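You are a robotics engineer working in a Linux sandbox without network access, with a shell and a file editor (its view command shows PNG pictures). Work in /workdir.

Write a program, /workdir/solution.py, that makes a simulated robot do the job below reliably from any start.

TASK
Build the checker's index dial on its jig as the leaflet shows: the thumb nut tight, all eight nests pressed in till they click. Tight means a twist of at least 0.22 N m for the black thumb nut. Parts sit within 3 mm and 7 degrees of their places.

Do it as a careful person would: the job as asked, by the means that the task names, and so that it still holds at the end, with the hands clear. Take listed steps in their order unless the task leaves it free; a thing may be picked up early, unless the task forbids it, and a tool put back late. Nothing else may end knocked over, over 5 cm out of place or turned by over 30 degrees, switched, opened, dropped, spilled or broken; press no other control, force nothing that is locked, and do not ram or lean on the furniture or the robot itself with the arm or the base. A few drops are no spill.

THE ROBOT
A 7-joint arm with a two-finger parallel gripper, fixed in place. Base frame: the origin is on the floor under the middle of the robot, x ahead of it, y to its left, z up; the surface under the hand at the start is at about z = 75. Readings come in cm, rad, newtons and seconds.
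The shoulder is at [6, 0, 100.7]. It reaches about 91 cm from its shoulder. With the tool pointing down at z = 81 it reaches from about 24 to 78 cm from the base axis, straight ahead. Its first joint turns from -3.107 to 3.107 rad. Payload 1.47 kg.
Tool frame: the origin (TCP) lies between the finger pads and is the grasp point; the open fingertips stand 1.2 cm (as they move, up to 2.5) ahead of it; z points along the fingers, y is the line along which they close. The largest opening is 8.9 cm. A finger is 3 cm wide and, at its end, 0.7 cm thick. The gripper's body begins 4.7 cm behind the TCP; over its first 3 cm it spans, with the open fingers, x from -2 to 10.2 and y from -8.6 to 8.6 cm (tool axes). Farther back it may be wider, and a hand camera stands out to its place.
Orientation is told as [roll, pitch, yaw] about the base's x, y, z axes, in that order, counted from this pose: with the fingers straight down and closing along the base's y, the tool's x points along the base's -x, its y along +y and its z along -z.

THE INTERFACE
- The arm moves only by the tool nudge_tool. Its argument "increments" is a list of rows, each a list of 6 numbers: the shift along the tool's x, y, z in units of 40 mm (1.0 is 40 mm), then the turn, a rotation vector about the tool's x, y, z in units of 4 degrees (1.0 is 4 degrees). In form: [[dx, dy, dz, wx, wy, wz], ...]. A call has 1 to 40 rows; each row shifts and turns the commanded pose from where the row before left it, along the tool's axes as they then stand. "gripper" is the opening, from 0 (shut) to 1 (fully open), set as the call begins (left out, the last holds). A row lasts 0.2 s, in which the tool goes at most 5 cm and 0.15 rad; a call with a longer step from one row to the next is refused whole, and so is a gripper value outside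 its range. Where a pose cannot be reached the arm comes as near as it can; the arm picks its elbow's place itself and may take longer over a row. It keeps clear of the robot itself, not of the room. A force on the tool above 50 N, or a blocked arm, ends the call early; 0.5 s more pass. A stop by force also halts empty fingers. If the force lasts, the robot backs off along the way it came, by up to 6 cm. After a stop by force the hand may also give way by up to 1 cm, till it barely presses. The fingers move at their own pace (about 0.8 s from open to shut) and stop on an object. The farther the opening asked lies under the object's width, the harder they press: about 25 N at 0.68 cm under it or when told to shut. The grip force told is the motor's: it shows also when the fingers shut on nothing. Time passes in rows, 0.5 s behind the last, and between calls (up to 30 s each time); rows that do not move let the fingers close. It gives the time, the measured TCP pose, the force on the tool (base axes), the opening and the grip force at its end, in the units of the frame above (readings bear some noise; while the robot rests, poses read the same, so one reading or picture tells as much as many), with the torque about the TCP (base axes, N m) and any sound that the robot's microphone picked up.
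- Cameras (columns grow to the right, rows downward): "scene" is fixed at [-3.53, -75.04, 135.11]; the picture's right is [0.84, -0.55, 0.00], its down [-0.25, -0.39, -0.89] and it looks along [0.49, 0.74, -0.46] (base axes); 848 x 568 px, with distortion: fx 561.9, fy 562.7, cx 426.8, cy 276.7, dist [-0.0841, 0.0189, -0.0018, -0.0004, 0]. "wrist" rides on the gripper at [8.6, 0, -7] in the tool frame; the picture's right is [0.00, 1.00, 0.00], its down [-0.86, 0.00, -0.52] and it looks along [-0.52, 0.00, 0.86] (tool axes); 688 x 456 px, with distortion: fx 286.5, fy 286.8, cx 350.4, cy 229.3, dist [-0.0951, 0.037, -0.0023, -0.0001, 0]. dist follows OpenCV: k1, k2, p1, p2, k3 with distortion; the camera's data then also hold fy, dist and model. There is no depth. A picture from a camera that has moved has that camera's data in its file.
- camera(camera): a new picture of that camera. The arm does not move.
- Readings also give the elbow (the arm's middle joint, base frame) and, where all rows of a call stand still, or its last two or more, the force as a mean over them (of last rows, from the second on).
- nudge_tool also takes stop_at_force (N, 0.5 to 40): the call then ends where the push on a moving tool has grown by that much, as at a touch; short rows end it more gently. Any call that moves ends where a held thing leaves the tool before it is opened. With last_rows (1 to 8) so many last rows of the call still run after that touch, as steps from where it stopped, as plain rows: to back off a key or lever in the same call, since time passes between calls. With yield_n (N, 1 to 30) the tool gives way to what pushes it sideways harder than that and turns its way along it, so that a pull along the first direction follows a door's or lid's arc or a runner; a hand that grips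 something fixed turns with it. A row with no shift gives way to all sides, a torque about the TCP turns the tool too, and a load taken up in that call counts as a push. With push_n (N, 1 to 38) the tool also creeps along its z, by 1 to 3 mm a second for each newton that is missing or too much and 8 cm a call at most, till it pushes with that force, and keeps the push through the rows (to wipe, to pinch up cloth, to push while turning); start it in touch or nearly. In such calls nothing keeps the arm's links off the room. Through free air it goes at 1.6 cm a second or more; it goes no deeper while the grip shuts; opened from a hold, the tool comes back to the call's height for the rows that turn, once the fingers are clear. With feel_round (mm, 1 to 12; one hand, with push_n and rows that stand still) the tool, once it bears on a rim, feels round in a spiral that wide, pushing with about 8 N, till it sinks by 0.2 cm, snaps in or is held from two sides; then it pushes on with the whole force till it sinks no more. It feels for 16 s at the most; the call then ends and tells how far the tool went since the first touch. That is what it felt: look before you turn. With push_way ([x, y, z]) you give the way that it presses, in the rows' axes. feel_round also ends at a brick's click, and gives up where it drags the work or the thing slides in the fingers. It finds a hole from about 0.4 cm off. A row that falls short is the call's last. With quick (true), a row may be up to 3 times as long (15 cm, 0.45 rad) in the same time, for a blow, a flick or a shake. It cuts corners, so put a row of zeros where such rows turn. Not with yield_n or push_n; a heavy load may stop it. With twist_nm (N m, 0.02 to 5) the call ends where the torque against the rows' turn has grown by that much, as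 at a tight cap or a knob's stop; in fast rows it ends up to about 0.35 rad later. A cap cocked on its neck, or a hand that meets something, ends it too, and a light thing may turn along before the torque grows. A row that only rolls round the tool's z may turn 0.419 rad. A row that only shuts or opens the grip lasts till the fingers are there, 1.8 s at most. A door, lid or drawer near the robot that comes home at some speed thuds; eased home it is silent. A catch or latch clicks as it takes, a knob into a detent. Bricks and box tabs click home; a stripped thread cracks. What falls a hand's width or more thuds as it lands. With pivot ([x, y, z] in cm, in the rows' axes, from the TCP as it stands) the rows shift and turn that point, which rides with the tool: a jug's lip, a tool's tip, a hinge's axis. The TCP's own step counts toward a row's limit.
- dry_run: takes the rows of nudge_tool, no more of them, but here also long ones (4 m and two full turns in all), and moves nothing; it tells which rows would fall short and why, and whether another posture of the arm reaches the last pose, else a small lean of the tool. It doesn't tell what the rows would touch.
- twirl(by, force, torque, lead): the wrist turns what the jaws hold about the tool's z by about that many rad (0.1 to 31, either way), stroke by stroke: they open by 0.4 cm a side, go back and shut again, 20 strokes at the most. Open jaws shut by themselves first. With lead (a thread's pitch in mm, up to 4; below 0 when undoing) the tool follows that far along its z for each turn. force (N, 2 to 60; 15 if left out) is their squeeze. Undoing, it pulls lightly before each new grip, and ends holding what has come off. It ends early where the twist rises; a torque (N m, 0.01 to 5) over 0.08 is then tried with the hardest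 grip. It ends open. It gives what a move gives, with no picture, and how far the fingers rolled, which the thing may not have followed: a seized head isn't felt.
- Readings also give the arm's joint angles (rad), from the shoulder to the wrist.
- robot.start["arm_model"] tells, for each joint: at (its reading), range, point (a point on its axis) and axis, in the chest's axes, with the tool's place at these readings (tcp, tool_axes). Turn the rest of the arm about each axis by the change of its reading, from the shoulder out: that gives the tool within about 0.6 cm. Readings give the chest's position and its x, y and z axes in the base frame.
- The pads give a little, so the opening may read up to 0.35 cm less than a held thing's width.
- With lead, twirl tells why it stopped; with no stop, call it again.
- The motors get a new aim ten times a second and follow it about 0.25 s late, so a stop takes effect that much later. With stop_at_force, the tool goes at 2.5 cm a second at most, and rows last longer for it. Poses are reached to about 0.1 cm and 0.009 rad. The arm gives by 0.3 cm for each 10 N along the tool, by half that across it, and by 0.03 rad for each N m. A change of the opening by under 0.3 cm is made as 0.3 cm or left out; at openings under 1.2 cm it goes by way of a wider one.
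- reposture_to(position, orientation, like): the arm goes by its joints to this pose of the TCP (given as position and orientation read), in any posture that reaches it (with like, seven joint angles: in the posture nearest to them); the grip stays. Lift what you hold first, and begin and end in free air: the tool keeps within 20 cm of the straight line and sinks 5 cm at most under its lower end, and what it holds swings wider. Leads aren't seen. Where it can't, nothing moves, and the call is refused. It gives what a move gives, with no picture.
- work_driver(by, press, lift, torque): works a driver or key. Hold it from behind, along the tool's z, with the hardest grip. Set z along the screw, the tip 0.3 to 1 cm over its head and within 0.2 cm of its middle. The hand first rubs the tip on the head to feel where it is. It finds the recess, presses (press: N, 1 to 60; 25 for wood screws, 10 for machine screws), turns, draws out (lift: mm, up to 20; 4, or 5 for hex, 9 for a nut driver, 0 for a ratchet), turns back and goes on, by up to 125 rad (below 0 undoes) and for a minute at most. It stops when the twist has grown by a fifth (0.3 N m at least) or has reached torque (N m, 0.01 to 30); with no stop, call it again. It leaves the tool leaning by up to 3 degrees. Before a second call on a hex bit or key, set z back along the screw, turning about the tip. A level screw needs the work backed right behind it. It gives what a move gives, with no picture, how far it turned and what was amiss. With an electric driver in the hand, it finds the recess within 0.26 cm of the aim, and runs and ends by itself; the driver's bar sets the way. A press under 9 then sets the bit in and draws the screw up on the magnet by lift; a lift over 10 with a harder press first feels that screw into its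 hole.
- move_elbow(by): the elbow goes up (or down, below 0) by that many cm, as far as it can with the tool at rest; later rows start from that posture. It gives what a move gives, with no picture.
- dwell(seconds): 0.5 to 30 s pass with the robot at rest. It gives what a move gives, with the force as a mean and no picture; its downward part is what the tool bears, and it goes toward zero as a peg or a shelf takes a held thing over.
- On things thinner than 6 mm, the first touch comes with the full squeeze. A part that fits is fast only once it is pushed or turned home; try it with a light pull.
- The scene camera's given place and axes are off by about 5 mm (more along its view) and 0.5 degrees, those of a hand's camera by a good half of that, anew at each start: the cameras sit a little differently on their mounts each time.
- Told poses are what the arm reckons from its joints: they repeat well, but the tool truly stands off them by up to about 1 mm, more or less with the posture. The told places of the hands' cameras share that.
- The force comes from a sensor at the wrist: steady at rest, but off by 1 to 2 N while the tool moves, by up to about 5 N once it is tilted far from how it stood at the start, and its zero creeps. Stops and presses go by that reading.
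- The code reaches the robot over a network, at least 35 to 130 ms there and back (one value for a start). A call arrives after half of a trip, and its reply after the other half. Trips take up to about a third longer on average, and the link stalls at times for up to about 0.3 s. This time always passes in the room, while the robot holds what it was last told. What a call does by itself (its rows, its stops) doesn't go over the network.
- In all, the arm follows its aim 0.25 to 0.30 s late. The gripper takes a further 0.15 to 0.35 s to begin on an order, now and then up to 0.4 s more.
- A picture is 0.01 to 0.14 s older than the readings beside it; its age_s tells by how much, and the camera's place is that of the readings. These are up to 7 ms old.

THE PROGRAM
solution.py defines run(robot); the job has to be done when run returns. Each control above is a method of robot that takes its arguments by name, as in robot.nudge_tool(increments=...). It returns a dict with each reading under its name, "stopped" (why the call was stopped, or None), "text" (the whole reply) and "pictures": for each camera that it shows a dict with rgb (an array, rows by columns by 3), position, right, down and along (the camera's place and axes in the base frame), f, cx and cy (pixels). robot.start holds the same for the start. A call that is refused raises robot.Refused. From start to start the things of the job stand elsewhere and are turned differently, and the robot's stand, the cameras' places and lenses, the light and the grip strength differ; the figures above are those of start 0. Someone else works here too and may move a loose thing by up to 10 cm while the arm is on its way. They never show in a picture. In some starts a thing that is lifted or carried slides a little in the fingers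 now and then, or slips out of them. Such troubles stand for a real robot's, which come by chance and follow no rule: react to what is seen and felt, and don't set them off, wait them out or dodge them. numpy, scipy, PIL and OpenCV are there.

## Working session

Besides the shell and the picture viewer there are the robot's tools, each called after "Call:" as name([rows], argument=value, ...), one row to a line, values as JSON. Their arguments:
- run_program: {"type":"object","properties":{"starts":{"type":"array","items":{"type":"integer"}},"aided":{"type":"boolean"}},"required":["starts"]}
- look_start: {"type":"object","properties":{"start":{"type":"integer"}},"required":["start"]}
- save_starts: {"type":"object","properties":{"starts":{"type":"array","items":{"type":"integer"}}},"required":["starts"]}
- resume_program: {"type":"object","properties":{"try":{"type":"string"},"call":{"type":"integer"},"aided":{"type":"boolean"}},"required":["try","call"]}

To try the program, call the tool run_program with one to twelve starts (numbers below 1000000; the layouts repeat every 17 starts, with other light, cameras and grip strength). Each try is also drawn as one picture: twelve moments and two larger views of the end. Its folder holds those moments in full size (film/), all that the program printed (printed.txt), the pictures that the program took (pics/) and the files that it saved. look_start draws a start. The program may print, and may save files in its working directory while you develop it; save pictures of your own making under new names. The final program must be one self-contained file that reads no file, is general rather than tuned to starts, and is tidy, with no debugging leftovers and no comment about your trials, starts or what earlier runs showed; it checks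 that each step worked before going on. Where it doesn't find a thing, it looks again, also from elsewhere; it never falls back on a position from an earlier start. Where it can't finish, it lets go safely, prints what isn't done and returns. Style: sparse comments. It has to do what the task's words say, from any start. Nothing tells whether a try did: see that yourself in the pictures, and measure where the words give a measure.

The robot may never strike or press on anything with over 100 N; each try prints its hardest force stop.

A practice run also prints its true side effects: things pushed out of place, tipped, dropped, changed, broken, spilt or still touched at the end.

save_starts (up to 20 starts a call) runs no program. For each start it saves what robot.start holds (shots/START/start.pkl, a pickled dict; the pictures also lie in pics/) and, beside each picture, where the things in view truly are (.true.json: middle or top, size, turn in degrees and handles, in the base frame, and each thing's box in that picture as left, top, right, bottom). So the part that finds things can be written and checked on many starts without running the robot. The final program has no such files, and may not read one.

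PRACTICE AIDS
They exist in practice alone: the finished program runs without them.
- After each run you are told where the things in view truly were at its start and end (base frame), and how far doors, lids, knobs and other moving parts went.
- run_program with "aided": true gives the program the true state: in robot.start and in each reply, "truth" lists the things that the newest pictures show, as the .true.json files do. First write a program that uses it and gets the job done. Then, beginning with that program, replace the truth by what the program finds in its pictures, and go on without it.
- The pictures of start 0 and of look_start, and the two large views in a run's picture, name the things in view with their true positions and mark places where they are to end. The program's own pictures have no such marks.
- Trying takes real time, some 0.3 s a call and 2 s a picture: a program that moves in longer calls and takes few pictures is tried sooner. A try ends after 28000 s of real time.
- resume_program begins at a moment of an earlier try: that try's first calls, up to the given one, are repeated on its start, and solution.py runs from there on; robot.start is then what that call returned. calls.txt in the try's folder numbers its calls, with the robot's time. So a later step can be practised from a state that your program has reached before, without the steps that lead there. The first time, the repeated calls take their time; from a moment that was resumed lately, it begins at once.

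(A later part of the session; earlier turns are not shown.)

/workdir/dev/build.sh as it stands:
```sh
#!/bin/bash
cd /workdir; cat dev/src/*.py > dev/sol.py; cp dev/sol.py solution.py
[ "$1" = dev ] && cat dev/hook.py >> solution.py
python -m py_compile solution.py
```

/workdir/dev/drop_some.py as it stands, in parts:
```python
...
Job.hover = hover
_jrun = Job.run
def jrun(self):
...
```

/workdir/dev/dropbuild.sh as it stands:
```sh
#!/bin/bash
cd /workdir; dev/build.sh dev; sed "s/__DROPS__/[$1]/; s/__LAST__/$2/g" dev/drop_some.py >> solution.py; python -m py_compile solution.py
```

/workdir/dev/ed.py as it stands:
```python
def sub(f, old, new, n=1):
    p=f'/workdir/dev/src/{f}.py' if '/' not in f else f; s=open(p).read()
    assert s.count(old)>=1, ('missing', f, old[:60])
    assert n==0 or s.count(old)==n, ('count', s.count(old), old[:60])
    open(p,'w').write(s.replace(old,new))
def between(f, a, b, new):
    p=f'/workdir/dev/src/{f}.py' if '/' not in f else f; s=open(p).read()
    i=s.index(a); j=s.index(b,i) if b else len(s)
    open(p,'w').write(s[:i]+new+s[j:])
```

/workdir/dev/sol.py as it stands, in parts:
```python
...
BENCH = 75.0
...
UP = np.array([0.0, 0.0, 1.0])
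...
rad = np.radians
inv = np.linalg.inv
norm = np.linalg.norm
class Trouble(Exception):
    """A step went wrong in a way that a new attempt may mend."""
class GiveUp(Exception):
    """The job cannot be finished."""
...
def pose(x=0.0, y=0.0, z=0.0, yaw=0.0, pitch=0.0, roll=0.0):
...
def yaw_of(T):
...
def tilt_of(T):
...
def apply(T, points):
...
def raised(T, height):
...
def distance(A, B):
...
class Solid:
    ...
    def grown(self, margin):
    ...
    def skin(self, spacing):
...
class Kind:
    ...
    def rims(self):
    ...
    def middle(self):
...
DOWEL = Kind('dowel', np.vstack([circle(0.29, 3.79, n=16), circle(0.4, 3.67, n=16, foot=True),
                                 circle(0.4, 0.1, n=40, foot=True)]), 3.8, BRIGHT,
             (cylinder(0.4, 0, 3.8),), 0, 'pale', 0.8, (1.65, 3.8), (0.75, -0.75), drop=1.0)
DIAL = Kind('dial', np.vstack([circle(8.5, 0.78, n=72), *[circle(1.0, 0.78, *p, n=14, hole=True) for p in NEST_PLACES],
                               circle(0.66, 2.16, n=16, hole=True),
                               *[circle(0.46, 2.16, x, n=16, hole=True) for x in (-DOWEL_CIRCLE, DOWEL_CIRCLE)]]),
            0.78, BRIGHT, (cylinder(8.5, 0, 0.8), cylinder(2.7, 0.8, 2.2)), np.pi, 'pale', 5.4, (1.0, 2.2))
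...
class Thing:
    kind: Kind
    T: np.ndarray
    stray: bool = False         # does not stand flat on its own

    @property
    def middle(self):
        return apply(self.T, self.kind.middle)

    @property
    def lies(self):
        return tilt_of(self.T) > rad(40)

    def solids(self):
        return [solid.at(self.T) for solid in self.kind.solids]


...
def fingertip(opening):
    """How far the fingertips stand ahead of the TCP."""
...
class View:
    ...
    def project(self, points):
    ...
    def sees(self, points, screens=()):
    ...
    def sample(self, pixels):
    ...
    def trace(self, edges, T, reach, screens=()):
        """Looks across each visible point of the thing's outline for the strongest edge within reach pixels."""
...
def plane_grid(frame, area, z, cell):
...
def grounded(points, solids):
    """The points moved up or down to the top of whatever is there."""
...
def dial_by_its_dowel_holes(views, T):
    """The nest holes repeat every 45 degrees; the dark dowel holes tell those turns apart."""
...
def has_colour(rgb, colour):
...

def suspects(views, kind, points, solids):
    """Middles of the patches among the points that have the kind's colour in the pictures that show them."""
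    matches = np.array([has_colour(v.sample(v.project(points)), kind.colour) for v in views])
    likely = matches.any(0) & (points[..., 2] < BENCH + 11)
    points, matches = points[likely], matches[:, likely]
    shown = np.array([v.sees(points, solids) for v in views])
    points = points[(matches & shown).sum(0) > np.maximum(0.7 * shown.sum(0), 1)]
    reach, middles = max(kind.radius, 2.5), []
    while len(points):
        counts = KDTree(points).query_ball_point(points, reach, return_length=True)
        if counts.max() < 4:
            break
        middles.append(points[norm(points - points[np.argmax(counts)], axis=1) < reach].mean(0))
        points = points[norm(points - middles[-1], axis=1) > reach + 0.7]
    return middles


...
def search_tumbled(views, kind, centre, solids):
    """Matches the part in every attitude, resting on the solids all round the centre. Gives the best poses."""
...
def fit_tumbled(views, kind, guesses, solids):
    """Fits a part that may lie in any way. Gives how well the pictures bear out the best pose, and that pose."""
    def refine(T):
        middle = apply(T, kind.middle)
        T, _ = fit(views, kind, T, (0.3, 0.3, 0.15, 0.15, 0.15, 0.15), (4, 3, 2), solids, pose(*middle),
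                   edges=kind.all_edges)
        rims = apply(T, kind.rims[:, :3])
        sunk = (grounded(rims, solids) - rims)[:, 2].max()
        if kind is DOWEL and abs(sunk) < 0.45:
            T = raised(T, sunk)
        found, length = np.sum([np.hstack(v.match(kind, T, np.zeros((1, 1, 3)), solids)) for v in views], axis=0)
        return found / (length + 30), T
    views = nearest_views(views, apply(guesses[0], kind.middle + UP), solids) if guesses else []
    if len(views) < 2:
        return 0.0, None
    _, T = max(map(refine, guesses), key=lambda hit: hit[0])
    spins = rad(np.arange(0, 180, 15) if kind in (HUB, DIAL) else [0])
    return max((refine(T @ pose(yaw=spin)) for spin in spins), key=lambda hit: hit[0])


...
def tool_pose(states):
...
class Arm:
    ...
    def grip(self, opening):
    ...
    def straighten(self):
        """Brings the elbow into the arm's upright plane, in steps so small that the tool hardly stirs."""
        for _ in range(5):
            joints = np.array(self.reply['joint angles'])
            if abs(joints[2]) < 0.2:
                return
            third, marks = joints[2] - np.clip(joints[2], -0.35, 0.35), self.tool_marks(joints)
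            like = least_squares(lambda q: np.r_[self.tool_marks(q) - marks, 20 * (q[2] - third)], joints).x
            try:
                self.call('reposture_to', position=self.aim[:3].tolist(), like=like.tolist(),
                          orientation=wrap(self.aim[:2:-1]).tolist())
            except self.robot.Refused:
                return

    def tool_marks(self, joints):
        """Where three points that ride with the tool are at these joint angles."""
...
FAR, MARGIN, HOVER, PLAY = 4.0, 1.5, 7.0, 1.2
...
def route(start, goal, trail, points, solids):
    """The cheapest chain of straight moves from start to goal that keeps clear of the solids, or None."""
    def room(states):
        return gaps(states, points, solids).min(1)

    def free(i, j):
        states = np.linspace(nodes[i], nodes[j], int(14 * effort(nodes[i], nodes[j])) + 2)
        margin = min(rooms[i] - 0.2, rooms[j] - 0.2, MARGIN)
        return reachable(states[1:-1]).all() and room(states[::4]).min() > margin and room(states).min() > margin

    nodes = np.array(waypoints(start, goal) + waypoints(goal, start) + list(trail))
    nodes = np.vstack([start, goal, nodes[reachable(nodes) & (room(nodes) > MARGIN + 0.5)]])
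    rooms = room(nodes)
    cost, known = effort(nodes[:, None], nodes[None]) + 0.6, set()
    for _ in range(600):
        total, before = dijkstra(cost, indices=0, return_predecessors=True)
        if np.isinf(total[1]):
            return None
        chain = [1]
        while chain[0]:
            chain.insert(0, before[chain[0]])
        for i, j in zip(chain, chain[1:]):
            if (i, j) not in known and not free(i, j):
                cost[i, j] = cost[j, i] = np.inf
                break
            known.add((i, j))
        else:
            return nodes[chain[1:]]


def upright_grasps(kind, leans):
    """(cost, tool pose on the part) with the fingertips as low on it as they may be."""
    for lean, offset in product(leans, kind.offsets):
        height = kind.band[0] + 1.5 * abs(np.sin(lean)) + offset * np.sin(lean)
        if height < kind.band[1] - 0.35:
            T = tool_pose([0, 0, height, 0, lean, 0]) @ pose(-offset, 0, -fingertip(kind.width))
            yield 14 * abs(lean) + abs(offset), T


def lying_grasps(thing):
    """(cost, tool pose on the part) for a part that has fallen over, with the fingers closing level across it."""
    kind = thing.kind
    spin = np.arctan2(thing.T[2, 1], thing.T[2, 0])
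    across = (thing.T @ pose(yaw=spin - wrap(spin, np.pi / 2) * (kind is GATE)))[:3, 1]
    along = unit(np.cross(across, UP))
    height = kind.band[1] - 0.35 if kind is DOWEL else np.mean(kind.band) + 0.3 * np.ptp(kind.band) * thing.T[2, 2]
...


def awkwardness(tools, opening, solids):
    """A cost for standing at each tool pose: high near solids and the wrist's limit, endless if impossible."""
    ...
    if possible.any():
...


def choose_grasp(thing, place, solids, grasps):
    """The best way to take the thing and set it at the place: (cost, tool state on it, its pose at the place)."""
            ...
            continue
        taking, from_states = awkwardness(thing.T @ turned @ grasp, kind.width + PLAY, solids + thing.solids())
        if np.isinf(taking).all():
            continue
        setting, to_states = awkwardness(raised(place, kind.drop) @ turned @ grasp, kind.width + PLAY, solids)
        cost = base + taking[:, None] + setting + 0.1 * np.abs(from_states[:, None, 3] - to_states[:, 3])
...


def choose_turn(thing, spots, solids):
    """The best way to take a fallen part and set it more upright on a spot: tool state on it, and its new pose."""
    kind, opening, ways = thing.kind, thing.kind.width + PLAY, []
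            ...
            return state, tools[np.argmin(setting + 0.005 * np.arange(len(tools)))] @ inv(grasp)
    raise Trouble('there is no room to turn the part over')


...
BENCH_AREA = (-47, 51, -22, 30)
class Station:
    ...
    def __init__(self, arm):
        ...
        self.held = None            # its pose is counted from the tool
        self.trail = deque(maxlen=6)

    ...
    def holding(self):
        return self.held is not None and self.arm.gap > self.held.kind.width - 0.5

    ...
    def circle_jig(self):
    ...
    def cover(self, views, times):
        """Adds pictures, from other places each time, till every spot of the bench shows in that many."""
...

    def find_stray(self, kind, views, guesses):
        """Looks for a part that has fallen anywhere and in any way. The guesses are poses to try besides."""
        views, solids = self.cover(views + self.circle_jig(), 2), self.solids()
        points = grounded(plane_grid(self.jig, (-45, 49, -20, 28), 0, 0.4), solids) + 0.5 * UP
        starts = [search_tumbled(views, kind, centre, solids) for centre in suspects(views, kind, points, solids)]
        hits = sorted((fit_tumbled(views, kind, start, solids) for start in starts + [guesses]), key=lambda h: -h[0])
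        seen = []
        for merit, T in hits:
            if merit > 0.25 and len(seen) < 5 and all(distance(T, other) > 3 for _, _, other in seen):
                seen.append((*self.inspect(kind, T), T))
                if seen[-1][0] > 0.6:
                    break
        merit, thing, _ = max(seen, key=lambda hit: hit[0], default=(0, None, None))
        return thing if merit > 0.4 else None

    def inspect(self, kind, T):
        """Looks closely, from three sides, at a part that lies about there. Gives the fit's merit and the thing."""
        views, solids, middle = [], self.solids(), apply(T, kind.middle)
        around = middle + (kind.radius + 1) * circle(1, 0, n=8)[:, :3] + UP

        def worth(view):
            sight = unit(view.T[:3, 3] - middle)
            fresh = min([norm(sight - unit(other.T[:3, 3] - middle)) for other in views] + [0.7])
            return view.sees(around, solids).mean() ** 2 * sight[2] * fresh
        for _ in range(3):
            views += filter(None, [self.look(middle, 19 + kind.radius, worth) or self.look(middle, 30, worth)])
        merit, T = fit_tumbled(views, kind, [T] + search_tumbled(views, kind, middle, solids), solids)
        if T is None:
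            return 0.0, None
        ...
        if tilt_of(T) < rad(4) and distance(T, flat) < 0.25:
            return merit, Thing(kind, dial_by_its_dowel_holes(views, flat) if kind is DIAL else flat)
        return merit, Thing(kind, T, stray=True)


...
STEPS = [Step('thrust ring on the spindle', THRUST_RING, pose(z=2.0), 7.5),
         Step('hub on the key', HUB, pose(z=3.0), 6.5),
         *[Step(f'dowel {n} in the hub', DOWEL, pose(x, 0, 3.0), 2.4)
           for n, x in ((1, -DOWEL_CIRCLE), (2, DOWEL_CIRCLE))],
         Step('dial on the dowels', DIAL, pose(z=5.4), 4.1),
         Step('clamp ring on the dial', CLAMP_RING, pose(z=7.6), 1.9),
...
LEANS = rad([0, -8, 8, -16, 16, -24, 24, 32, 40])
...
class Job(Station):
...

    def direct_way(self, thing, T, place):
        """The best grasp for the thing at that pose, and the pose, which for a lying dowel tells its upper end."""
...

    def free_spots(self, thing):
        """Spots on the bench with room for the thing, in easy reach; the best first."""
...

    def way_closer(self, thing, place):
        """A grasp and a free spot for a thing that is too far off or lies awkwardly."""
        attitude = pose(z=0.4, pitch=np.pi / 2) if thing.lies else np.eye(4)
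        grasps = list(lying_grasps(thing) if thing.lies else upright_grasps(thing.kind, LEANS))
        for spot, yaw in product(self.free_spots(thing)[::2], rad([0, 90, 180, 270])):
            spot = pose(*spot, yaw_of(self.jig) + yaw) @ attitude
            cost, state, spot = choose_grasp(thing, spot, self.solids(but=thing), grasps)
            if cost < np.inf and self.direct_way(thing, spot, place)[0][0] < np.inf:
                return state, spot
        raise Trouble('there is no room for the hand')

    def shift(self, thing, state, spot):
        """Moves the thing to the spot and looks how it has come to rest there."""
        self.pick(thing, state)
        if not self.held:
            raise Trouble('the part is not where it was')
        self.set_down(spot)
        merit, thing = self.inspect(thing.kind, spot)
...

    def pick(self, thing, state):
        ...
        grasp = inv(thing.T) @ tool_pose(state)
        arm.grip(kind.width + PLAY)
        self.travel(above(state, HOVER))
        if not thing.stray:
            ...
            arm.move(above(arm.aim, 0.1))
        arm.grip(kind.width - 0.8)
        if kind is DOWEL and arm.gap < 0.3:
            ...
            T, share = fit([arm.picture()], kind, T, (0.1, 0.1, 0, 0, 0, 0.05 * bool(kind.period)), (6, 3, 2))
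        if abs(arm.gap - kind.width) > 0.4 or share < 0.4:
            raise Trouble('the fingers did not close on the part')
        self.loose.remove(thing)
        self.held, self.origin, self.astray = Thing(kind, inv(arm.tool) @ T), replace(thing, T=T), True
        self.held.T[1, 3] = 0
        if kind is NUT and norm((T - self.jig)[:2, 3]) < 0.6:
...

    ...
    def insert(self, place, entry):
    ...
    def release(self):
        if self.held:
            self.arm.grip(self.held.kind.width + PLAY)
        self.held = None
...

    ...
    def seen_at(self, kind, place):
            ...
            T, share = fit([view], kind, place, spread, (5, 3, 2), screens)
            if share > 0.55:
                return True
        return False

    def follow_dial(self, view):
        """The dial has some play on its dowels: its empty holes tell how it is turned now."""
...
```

```bash
cd /workdir && cat > /tmp/e1.py <<'E'
import sys; sys.path.insert(0,'/workdir/dev')
from ed import *
between('c_vision','def suspects(','    reach, middles','''def coloured(views, kind, points, solids):
    """Which points of a grid have the kind's colour in the pictures that show them, two at least."""
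    matches = np.array([has_colour(v.sample(v.project(points)), kind.colour) for v in views])
    likely = matches.sum(0) > 1
    shown = np.array([v.sees(points[likely], solids) for v in views])
    likely[likely] = (matches[:, likely] & shown).sum(0) > np.maximum(0.7 * shown.sum(0), 1)
    return likely


def patches(points, reach):
    """The middles of the clusters among the points."""
''')
sub('c_vision',"    reach, middles = max(kind.radius, 2.5), []\n","    middles = []\n")
sub('c_vision','''    return max((refine(T @ pose(yaw=spin)) for spin in spins), key=lambda hit: hit[0])
''','''    merit, T = max((refine(T @ pose(yaw=spin)) for spin in spins), key=lambda hit: hit[0])
    body = np.vstack([solid.grown(-0.2).skin(0.4) for solid in Thing(kind, T).solids()])
    return merit * (coloured(views, kind, body[None], []).mean() > 0.4), T
''')
between('f_station','    def find_stray','    def inspect(','''    def find_stray(self, kind, views, guesses):
        """Looks for a part that has fallen anywhere and in any way. The guesses are poses to try besides."""
        views, solids = self.cover(views + self.circle_jig(), 2), self.solids()
        points = grounded(plane_grid(self.jig, BENCH_AREA, 0, 0.4), solids) + 0.5 * UP
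        points = points[coloured(views, kind, points, solids) & self.in_the_open(points)]
        starts = [search_tumbled(views, kind, centre, solids) for centre in patches(points, max(kind.radius, 2.5))]
        hits = [fit_tumbled(views, kind, start, solids) for start in starts + [guesses]]
        seen = []
        for merit, T in sorted(hits, key=lambda hit: -hit[0]):
            if merit < 0.25 or len(seen) == 5 or any(hit[0] > 0.55 for hit in seen):
                break
            if self.in_the_open(apply(T, kind.middle)) and all(distance(T, hit[2]) > 3 for hit in seen):
                merit, thing = self.inspect(kind, T)
                merit -= 0.04 * sum(norm(middle - apply(T, kind.middle)) < 1 for middle in self.strays)
                seen.append((merit, thing, T))
        merit, thing, _ = max(seen, key=lambda hit: hit[0], default=(0, None, None))
        if merit < 0.33:
            return None
        self.strays.append(thing.middle)
        return thing

    def in_the_open(self, points):
        """Which points are over the bench, but not over the leaflet or the mast."""
        u, v, _ = np.moveaxis(apply(inv(self.jig), points), -1, 0)
        furniture = [solid.grown(0.4) for thing in self.fixed[1:3] for solid in thing.solids()]
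        return (u > -44.5) & (u < 48.5) & (v > -19.6) & (grounded(points, furniture)[..., 2] == BENCH)

''')
sub('f_station','''            return merit, Thing(kind, dial_by_its_dowel_holes(views, flat) if kind is DIAL else flat)
''','''            return merit, Thing(kind, dial_by_its_dowel_holes(views, flat) if kind is DIAL else flat, kind is DOWEL)
''')
sub('f_station','''        self.trail = deque''','''        self.strays = []            # where fallen parts were thought to be
        self.trail = deque''')
sub('f_station',"self.arm.gap > self.held.kind.width - 0.5","self.arm.gap > span(self.held.kind, inv(self.held.T)) - 0.5")
sub('b_things',"    stray: bool = False         # does not stand flat on its own","    stray: bool = False         # has fallen and does not stand as it did")
sub('e_planning','''def upright_grasps(''','''def span(kind, grasp):
    """The part's width between the fingers."""
    return kind.level if abs(grasp[2, 1]) > 0.7 else kind.width


def upright_grasps(''')
sub('e_planning','''def awkwardness(''','''def end_grasps(thing):
    """The same with the fingers on its two ends, which leaves room where it lies against something."""
    axis, depth = thing.T[:3, 2], min(thing.kind.radius - 0.12, 0.9)
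    for yaw, offset in product(np.arctan2(axis[1], axis[0]) + rad([90, 270]), (0, -1.3, 1.3)):
        T = tool_pose([*thing.middle, yaw, 0, 0]) @ pose(-offset, 0, depth - fingertip(thing.kind.level))
        yield 6 + abs(offset), inv(thing.T) @ T


def awkwardness(''')
sub('e_planning','''        taking, from_states = awkwardness(thing.T @ turned @ grasp, kind.width + PLAY, solids + thing.solids())''','''        opening = span(kind, grasp) + PLAY
        taking, from_states = awkwardness(thing.T @ turned @ grasp, opening, solids + thing.solids())''')
sub('e_planning',"@ turned @ grasp, kind.width + PLAY, solids)","@ turned @ grasp, opening, solids)")
sub('e_planning',"raised(place, kind.drop) @","raised(place, kind.drop * (tilt_of(place) < 0.1)) @")
sub('e_planning','''    """The best way to take a fallen part and set it more upright on a spot: tool state on it, and its new pose."""''','''    """The best way to set a fallen part more upright on a spot: (tool state on it, its new pose), or None."""''')
sub('e_planning',"    raise Trouble('there is no room to turn the part over')\n","    return None\n")
between('g_job','        kind = thing.kind\n        for _ in range(5):','    def direct_way','''        for _ in range(5):
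            if thing.lies and thing.kind is not DOWEL:
                way = choose_turn(thing, self.free_spots(thing), self.solids(but=thing))
            else:
                (cost, state, target), thing.T = self.direct_way(thing, thing.T, place)
                if cost < np.inf:
                    self.pick(thing, state)
                    return target
                way = None
            thing = self.shift(thing, *way or self.way_closer(thing, place))
        raise Trouble('the part cannot be taken')

''')
between('g_job','    def way_closer','    def shift(','''    def way_closer(self, thing, place):
        """A grasp and a free spot for a thing that is too far off or lies awkwardly."""
        kind, solids = thing.kind, self.solids(but=thing)
        attitude, grasps = np.eye(4), list(upright_grasps(kind, LEANS))
        if thing.lies:
            attitude[:3, :3], grasps = thing.T[:3, :3], [*lying_grasps(thing), *end_grasps(thing)]
            attitude = pose(pitch=np.pi / 2) if kind is DOWEL else attitude
            attitude[2, 3] = -apply(attitude, kind.rims[:, :3])[:, 2].min()
        spots = self.free_spots(thing)
        for spot, yaw in product(spots[::2], rad([0, 90, 180, 270])):
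            cost, state, spot = choose_grasp(thing, pose(*spot, yaw_of(self.jig) + yaw) @ attitude, solids, grasps)
            if cost < np.inf and (choose_turn(Thing(kind, spot), spots, solids) if thing.lies and kind is not DOWEL
                                  else self.direct_way(thing, spot, place)[0][0] < np.inf):
                return state, spot
        raise Trouble('there is no room for the hand')

''')
sub('g_job','''        arm.grip(kind.width + PLAY)
        self.travel''','''        width = span(kind, grasp)
        arm.grip(width + PLAY)
        self.travel''')
sub('g_job','arm.grip(kind.width - 0.8)','arm.grip(width - 0.8)')
sub('g_job','abs(arm.gap - kind.width) > 0.4','abs(arm.gap - width) > 0.4')
sub('g_job','''replace(thing, T=T), True
        self.held.T[1, 3] = 0''','''replace(thing, T=T), True
        self.held.T[1, 3] -= self.held.middle[1]''')
sub('g_job','self.arm.grip(self.held.kind.width + PLAY)','self.arm.grip(span(self.held.kind, inv(self.held.T)) + PLAY)')
sub('g_job','''            if share > 0.55:
                return True
        return False

    def follow''','''            if share > 0.6 and norm((T - place)[:2, 3]) < 0.5 and -0.65 < (T - place)[2, 3] < 0.4:
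                return True
        return False

    def follow''')
between('/workdir/dev/drop_some.py','_jrun = Job.run',None,'''_mount = Job.mount
def mount(self, step):
    if len(STEPS) - len(self.left) >= __LAST__: raise GiveUp('end of test')
    _mount(self, step)
Job.mount = mount
''')
E
python /tmp/e1.py && dev/build.sh dev && python dev/t28.py && python dev/t27.py | tail -9
```

```text
[('dial', array([-23.9,  -8. ])), ('gate', array([40.8, 20.9])), ('dowel', array([27.8,  5.8])), ('dowel', array([26. ,  4.7])), ('dowel', array([29.7,  7. ])), ('clamp', array([-12.7,   4.7])), ('thumb', array([-39.5,  10.6])), ('jig', array([0., 0.])), ('leafl', array([-12.8,  10.8])), ('mast', array([28. , 13.2])), ('thrus', array([0., 0.])), ('hub', array([0., 0.]))]
direct direct direct closer direct direct direct direct closer closer closer direct direct direct direct direct closer closer direct direct closer closer direct direct direct closer closer direct direct direct direct closer direct direct closer direct closer direct direct closer 
FAIL [[-9.9, 9.7, 0.4], [-9.7, 5.9, 0.4]] inf
closer nest 90 -> 40.0 lean [-0. 50.] fall 0.0 [-0.7  -0.    1.63] 0.5s
nest 63 -> 13.0 lean [-0. 50.] fall 0.09 [-0.16 -0.    1.71] 0.6s
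nest 180 -> 100.0 lean [-30.  50.] fall 0.0 [0.2  0.   2.68] 1.5s
thumb nut 90 -> 10.0 lean [ 50. -30.] fall 0.0 [0.   0.   1.51] 0.6s
thumb nut 180 -> 100.0 lean [-30.  50.] fall 0.0 [ 0.95 -0.    1.95] 1.6s
gate 180 -> 130.0 lean [ 0. 50.] fall 0.0 [-0.   -0.    2.11] 0.5s
gate 90 -> 10.0 lean [-30.  50.] fall 0.0 [-1.3   0.    2.33] 0.5s
hub 90 -> 40.0 lean [ 0. 50.] fall 0.0 [-0.7  0.   1.3] 0.9s
thrust ring 90 -> 40.0 lean [ 0. 50.] fall 0.0 [ 0.   -0.    1.34] 0.9s
```

```bash
cd /workdir && dev/dropbuild.sh 0,1,2,4,5,6,7 9
```

```text
(no output)
```

Call:
run_program(starts=[9,25], aided=true)

```text
start 9: the program crashed; ended at 2422 s after 1417 calls; force stops 0; side effects: none; picture: runs/027_start9/film.png
truly, at the start (base frame, cm): bronze thrust ring middle [52.9, -3.5, 75.5], turned -93.0 degrees; dial hub middle [29.3, 34.9, 76.2], turned -23.0 degrees; index dial middle [37.8, 17.0, 76.1], turned -79.0 degrees; steel clamp ring middle [45.2, 33.5, 75.5], turned 3.0 degrees; steel dowel middle [52.4, -21.0, 77.4], turned -85.0 degrees; steel dowel middle [52.7, -25.4, 77.4], turned -85.0 degrees; yellow reject gate middle [51.7, -40.3, 76.0], turned 29.0 degrees; red nest middle [33.4, -24.8, 76.3], turned -86.0 degrees; red nest middle [33.8, -30.0, 76.3], turned -86.0 degrees; red nest middle [34.2, -35.2, 76.3], turned -86.0 degrees; red nest middle [34.6, -40.4, 76.3], turned -86.0 degrees; red nest middle [38.8, -24.4, 76.3], turned -86.0 degrees; red nest middle [39.2, -29.6, 76.3], turned -86.0 degrees; red nest middle [39.6, -34.8, 76.3], turned -86.0 degrees; red nest middle [40.0, -40.0, 76.3], turned -86.0 degrees; black thumb nut middle [52.8, 15.0, 76.1], turned 75.0 degrees
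truly, at the end (base frame, cm): bronze thrust ring middle [44.9, -1.0, 77.5], turned -59.0 degrees; dial hub middle [44.8, -1.0, 79.2], turned -90.0 degrees; index dial middle [36.7, 6.5, 78.8], turned -94.0 degrees; steel clamp ring middle [45.2, 33.5, 75.5], turned 3.0 degrees; yellow reject gate middle [51.7, -40.3, 76.0], turned 29.0 degrees; red nest middle [33.4, -24.8, 76.3], turned -86.0 degrees; red nest middle [33.8, -30.0, 76.3], turned -86.0 degrees; red nest middle [34.2, -35.2, 76.3], turned -86.0 degrees; red nest middle [34.6, -40.4, 76.3], turned -86.0 degrees; red nest middle [38.8, -24.4, 76.3], turned -86.0 degrees; red nest middle [39.2, -29.6, 76.3], turned -86.0 degrees; red nest middle [39.6, -34.8, 76.3], turned -86.0 degrees; red nest middle [40.0, -40.0, 76.3], turned -86.0 degrees; black thumb nut middle [52.8, 15.0, 76.1], turned 75.0 degrees; leaflet middle [67.3, 3.3, 88.3], turned -89.0 degrees
thrust ring on the spindle: dropped on purpose
hub on the key: dropped on purpose
dowel 1 in the hub: dropped on purpose
dial on the dowels: dropped on purpose
dial on the dowels: there is no room for the hand
dial on the dowels: there is no room for the hand
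dial on the dowels: there is no room for the hand
dial on the dowels: there is no room for the hand
dial on the dowels: there is no room for the hand
dial on the dowels: there is no room for the hand
Traceback (most recent call last):
  File "solution.py", line 1640, in run
    try: _run(robot)
         ~~~~^^^^^^^
  File "solution.py", line 1529, in run
    job.run()
    ~~~~~~~^^
  File "solution.py", line 1174, in run
    if not (attempt and self.recover(step)):
                        ~~~~~~~~~~~~^^^^^^
  File "solution.py", line 1574, in g
    r = f(self, *a, **k)
  File "solution.py", line 1206, in recover
    stray = self.find_stray(kind, views, [raised(place, z) for z in np.arange(0, step.entry + 0.3, 0.4)])
  File "solution.py", line 1095, in find_stray
    hits = [fit_tumbled(views, kind, start, solids) for start in starts + [guesses]]
            ~~~~~~~~~~~^^^^^^^^^^^^^^^^^^^^^^^^^^^^
  File "solution.py", line 598, in fit_tumbled
    _, T = max(map(refine, guesses), key=lambda hit: hit[0])
           ~~~^^^^^^^^^^^^^^^^^^^^^^^^^^^^^^^^^^^^^^^^^^^^^^
  File "solution.py", line 593, in refine
    found, length = np.sum([np.hstack(v.match(kind, T, np.zeros((1, 1, 3)), solids)) for v in views], axis=0)
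                                      ~~~~~~~^^^^^^^^^^^^^^^^^^^^^^^^^^^^^^^^^^^^^^
  File "solution.py", line 374, in match
    weights = abs(along) / abs(along).max() * self.sees(points, screens)
                           ~~~~~~~~~~~~~~^^
ValueError: zero-size array to reduction operation maximum which has no identity

start 25: the program ran to its end; ended at 2598 s after 1481 calls; force stops 0; side effects: none; picture: runs/027_start25/film.png
truly, at the start (base frame, cm): bronze thrust ring middle [23.5, 57.3, 75.5], turned -9.0 degrees; dial hub middle [-4.6, 56.6, 76.2], turned 98.0 degrees; index dial middle [9.4, 48.4, 76.1], turned 122.0 degrees; steel clamp ring middle [11.6, 68.2, 75.5], turned 17.0 degrees; steel dowel middle [52.1, 26.9, 77.4], turned -68.0 degrees; steel dowel middle [53.7, 22.9, 77.4], turned -68.0 degrees; yellow reject gate middle [50.1, 44.3, 76.0], turned -90.0 degrees; red nest middle [36.0, 16.0, 76.3], turned -42.0 degrees; red nest middle [39.9, 12.5, 76.3], turned -42.0 degrees; red nest middle [43.8, 9.0, 76.3], turned -42.0 degrees; red nest middle [47.6, 5.5, 76.3], turned -42.0 degrees; red nest middle [39.6, 20.0, 76.3], turned -42.0 degrees; red nest middle [43.5, 16.5, 76.3], turned -42.0 degrees; red nest middle [47.4, 13.0, 76.3], turned -42.0 degrees; red nest middle [51.2, 9.6, 76.3], turned -42.0 degrees; black thumb nut middle [3.5, 65.2, 76.1], turned 41.0 degrees
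truly, at the end (base frame, cm): bronze thrust ring middle [28.8, 41.6, 77.5], turned -7.0 degrees; dial hub middle [28.9, 41.6, 79.2], turned -45.0 degrees; index dial middle [17.7, 46.9, 77.0], turned 135.0 degrees; steel clamp ring middle [11.6, 68.2, 75.5], turned 17.0 degrees; steel dowel middle [27.5, 42.9, 79.9], turned 56.0 degrees; steel dowel middle [30.2, 40.2, 79.9], turned -89.0 degrees; yellow reject gate middle [50.1, 44.3, 76.0], turned -90.0 degrees; red nest middle [36.0, 16.0, 76.3], turned -42.0 degrees; red nest middle [39.9, 12.5, 76.3], turned -42.0 degrees; red nest middle [43.8, 9.0, 76.3], turned -42.0 degrees; red nest middle [47.6, 5.5, 76.3], turned -42.0 degrees; red nest middle [39.6, 20.0, 76.3], turned -42.0 degrees; red nest middle [43.5, 16.5, 76.3], turned -42.0 degrees; red nest middle [47.4, 13.0, 76.3], turned -42.0 degrees; red nest middle [51.2, 9.6, 76.3], turned -42.0 degrees; black thumb nut middle [3.5, 65.2, 76.1], turned 41.0 degrees
thrust ring on the spindle: dropped on purpose
hub on the key: dropped on purpose
dowel 1 in the hub: dropped on purpose
dial on the dowels: dropped on purpose
dial on the dowels: there is no room for the hand
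dial on the dowels: there is no room for the hand
dial on the dowels: there is no room for the hand
dial on the dowels: there is no room for the hand
dial on the dowels: there is no room for the hand
dial on the dowels: there is no room for the hand
dial on the dowels: there is no room for the hand
Stopping: dial on the dowels failed again and again
Not done: dial on the dowels; clamp ring on the dial; thumb nut tight; nest 1 clicked in; nest 2 clicked in; nest 3 clicked in; nest 4 clicked in; nest 5 clicked in; nest 6 clicked in; nest 7 clicked in; nest 8 clicked in; gate on the post
```

```bash
cd /workdir; cat > dev/tr2.sh <<'E'
#!/bin/bash
for d in /workdir/runs/$1*; do echo "### $(basename $d)"; grep -E "DROP|PRINT|INSPECT|SHIFT|SLID|blocked|limit" $d/trace.txt | sed 's/array//g; s/  */ /g' | cut -c1-150;  grep -i -A8 traceback $d/printed.txt; done
E
chmod +x dev/tr2.sh; dev/tr2.sh 027
```

```text
### 027_start25
 DROP at [-12.66 6.41 7.91]
PRINT thrust ring on the spindle: dropped on purpose
 INSPECT #34 thrust ring 0.76 (([-11.74, 6.01, 0.5 ]), 0, False) ('bronze thrust ring', ([-0.02, -0.01, 0. ]), 0)
 DROP at [-7.89 -2.94 11.6 ]
PRINT hub on the key: dropped on purpose
 INSPECT #61 hub 0.69 (([-0.84, -5.95, 2.14]), 20, True) ('dial hub', ([-0.03, -0.04, -0.04]), 159)
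 DROP at [18.61 4.23 9.05]
PRINT dowel 1 in the hub: dropped on purpose
 INSPECT #83 dowel 0.45 (([14.42, 4.33, 1.29]), 60, True) ('steel dowel', ([-0. , 0.02, -0.09]), 63)
 INSPECT #86 dowel 0.00 None None
 INSPECT #89 dowel 0.00 None None
 INSPECT #92 dowel 0.00 None None
 INSPECT #95 dowel 0.20 (([-21.11, -10.55, 2.26]), 53, True) ('index dial', ([ 2.99, -0.56, -1.16]), 0)
 DROP at [-10.21 -3.51 13.67]
PRINT dial on the dowels: dropped on purpose
 INSPECT #121 dial 0.84 (([-11.54, -4.04, 1.28]), 174, True) ('index dial', ([-0.08, 0.07, 0.72]), 6)
PRINT dial on the dowels: there is no room for the hand
 INSPECT #143 dial 0.83 (([-11.54, -4.05, 1.3 ]), 174, True) ('index dial', ([-0.07, 0.07, 0.7 ]), 6)
PRINT dial on the dowels: there is no room for the hand
 INSPECT #164 dial 0.84 (([-11.55, -4.02, 1.33]), 174, True) ('index dial', ([-0.09, 0.04, 0.67]), 6)
PRINT dial on the dowels: there is no room for the hand
 INSPECT #185 dial 0.83 (([-11.56, -4.04, 1.29]), 174, True) ('index dial', ([-0.07, 0.05, 0.71]), 6)
PRINT dial on the dowels: there is no room for the hand
 INSPECT #205 dial 0.84 (([-11.55, -4.05, 1.31]), 174, True) ('index dial', ([-0.07, 0.06, 0.69]), 6)
PRINT dial on the dowels: there is no room for the hand
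 INSPECT #228 dial 0.84 (([-11.55, -4.09, 1.25]), 174, True) ('index dial', ([-0.03, 0.09, 0.75]), 6)
PRINT dial on the dowels: there is no room for the hand
 INSPECT #249 dial 0.84 (([-11.56, -4.02, 1.34]), 174, True) ('index dial', ([-0.08, 0.03, 0.66]), 6)
PRINT dial on the dowels: there is no room for the hand
PRINT Stopping: dial on the dowels failed again and again
PRINT Not done: dial on the dowels; clamp ring on the dial; thumb nut tight; nest 1 clicked in; nest 2 clicked in; nest 3 clicked in; nest 4 clicked i
### 027_start9
 DROP at [2.58 8.08 7.8 ]
PRINT thrust ring on the spindle: dropped on purpose
 INSPECT #32 thrust ring 0.75 (([2.61, 8.05, 0.5 ]), 0, False) ('bronze thrust ring', ([0.04, 0.06, 0. ]), 0)
 DROP at [-10.32 -4.36 11.27]
PRINT hub on the key: dropped on purpose
 INSPECT #59 hub 0.75 (([-9.06, -3.45, 1.8 ]), 13, True) ('dial hub', ([ 0.01, 0.06, -0. ]), 12)
 DROP at [ 7.7 3.29 10.59]
PRINT dowel 1 in the hub: dropped on purpose
 INSPECT #79 dowel 0.51 (([6.73, 3. , 3.1 ]), 0, True) ('steel dowel', ([-0. , 0.07, 0. ]), 0)
 INSPECT #82 dowel 0.00 None None
 INSPECT #85 dowel 0.00 None None
 INSPECT #88 dowel 0.00 (([-14.82, 1.22, 1.35]), 58, True) ('black thumb nut', ([ 6.73, 1.22, -0.25]), 0)
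 INSPECT #91 dowel 0.23 (([-19.61, -9.68, 2.13]), 59, True) ('index dial', ([ 2.62, -1.49, -1.03]), 0)
 DROP at [-4.43 -4.21 14.37]
PRINT dial on the dowels: dropped on purpose
 INSPECT #118 dial 0.79 (([-7.28, -7.9 , 3.13]), 162, True) ('index dial', ([-0.23, 0.24, 0.67]), 19)
PRINT dial on the dowels: there is no room for the hand
 INSPECT #138 dial 0.79 (([-7.27, -7.9 , 3.12]), 162, True) ('index dial', ([-0.23, 0.25, 0.68]), 19)
PRINT dial on the dowels: there is no room for the hand
 INSPECT #159 dial 0.79 (([-7.28, -7.9 , 3.11]), 162, True) ('index dial', ([-0.23, 0.24, 0.69]), 19)
PRINT dial on the dowels: there is no room for the hand
 INSPECT #180 dial 0.76 (([-7.28, -7.92, 3.09]), 161, True) ('index dial', ([-0.21, 0.24, 0.71]), 19)
PRINT dial on the dowels: there is no room for the hand
 INSPECT #201 dial 0.76 (([-7.27, -7.93, 3.09]), 161, True) ('index dial', ([-0.2 , 0.25, 0.71]), 19)
PRINT dial on the dowels: there is no room for the hand
 INSPECT #222 dial 0.79 (([-7.27, -7.9 , 3.12]), 161, True) ('index dial', ([-0.23, 0.25, 0.68]), 19)
PRINT dial on the dowels: there is no room for the hand
Traceback (most recent call last):
  File "solution.py", line 1640, in run
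    try: _run(robot)
         ~~~~^^^^^^^
  File "solution.py", line 1529, in run
```

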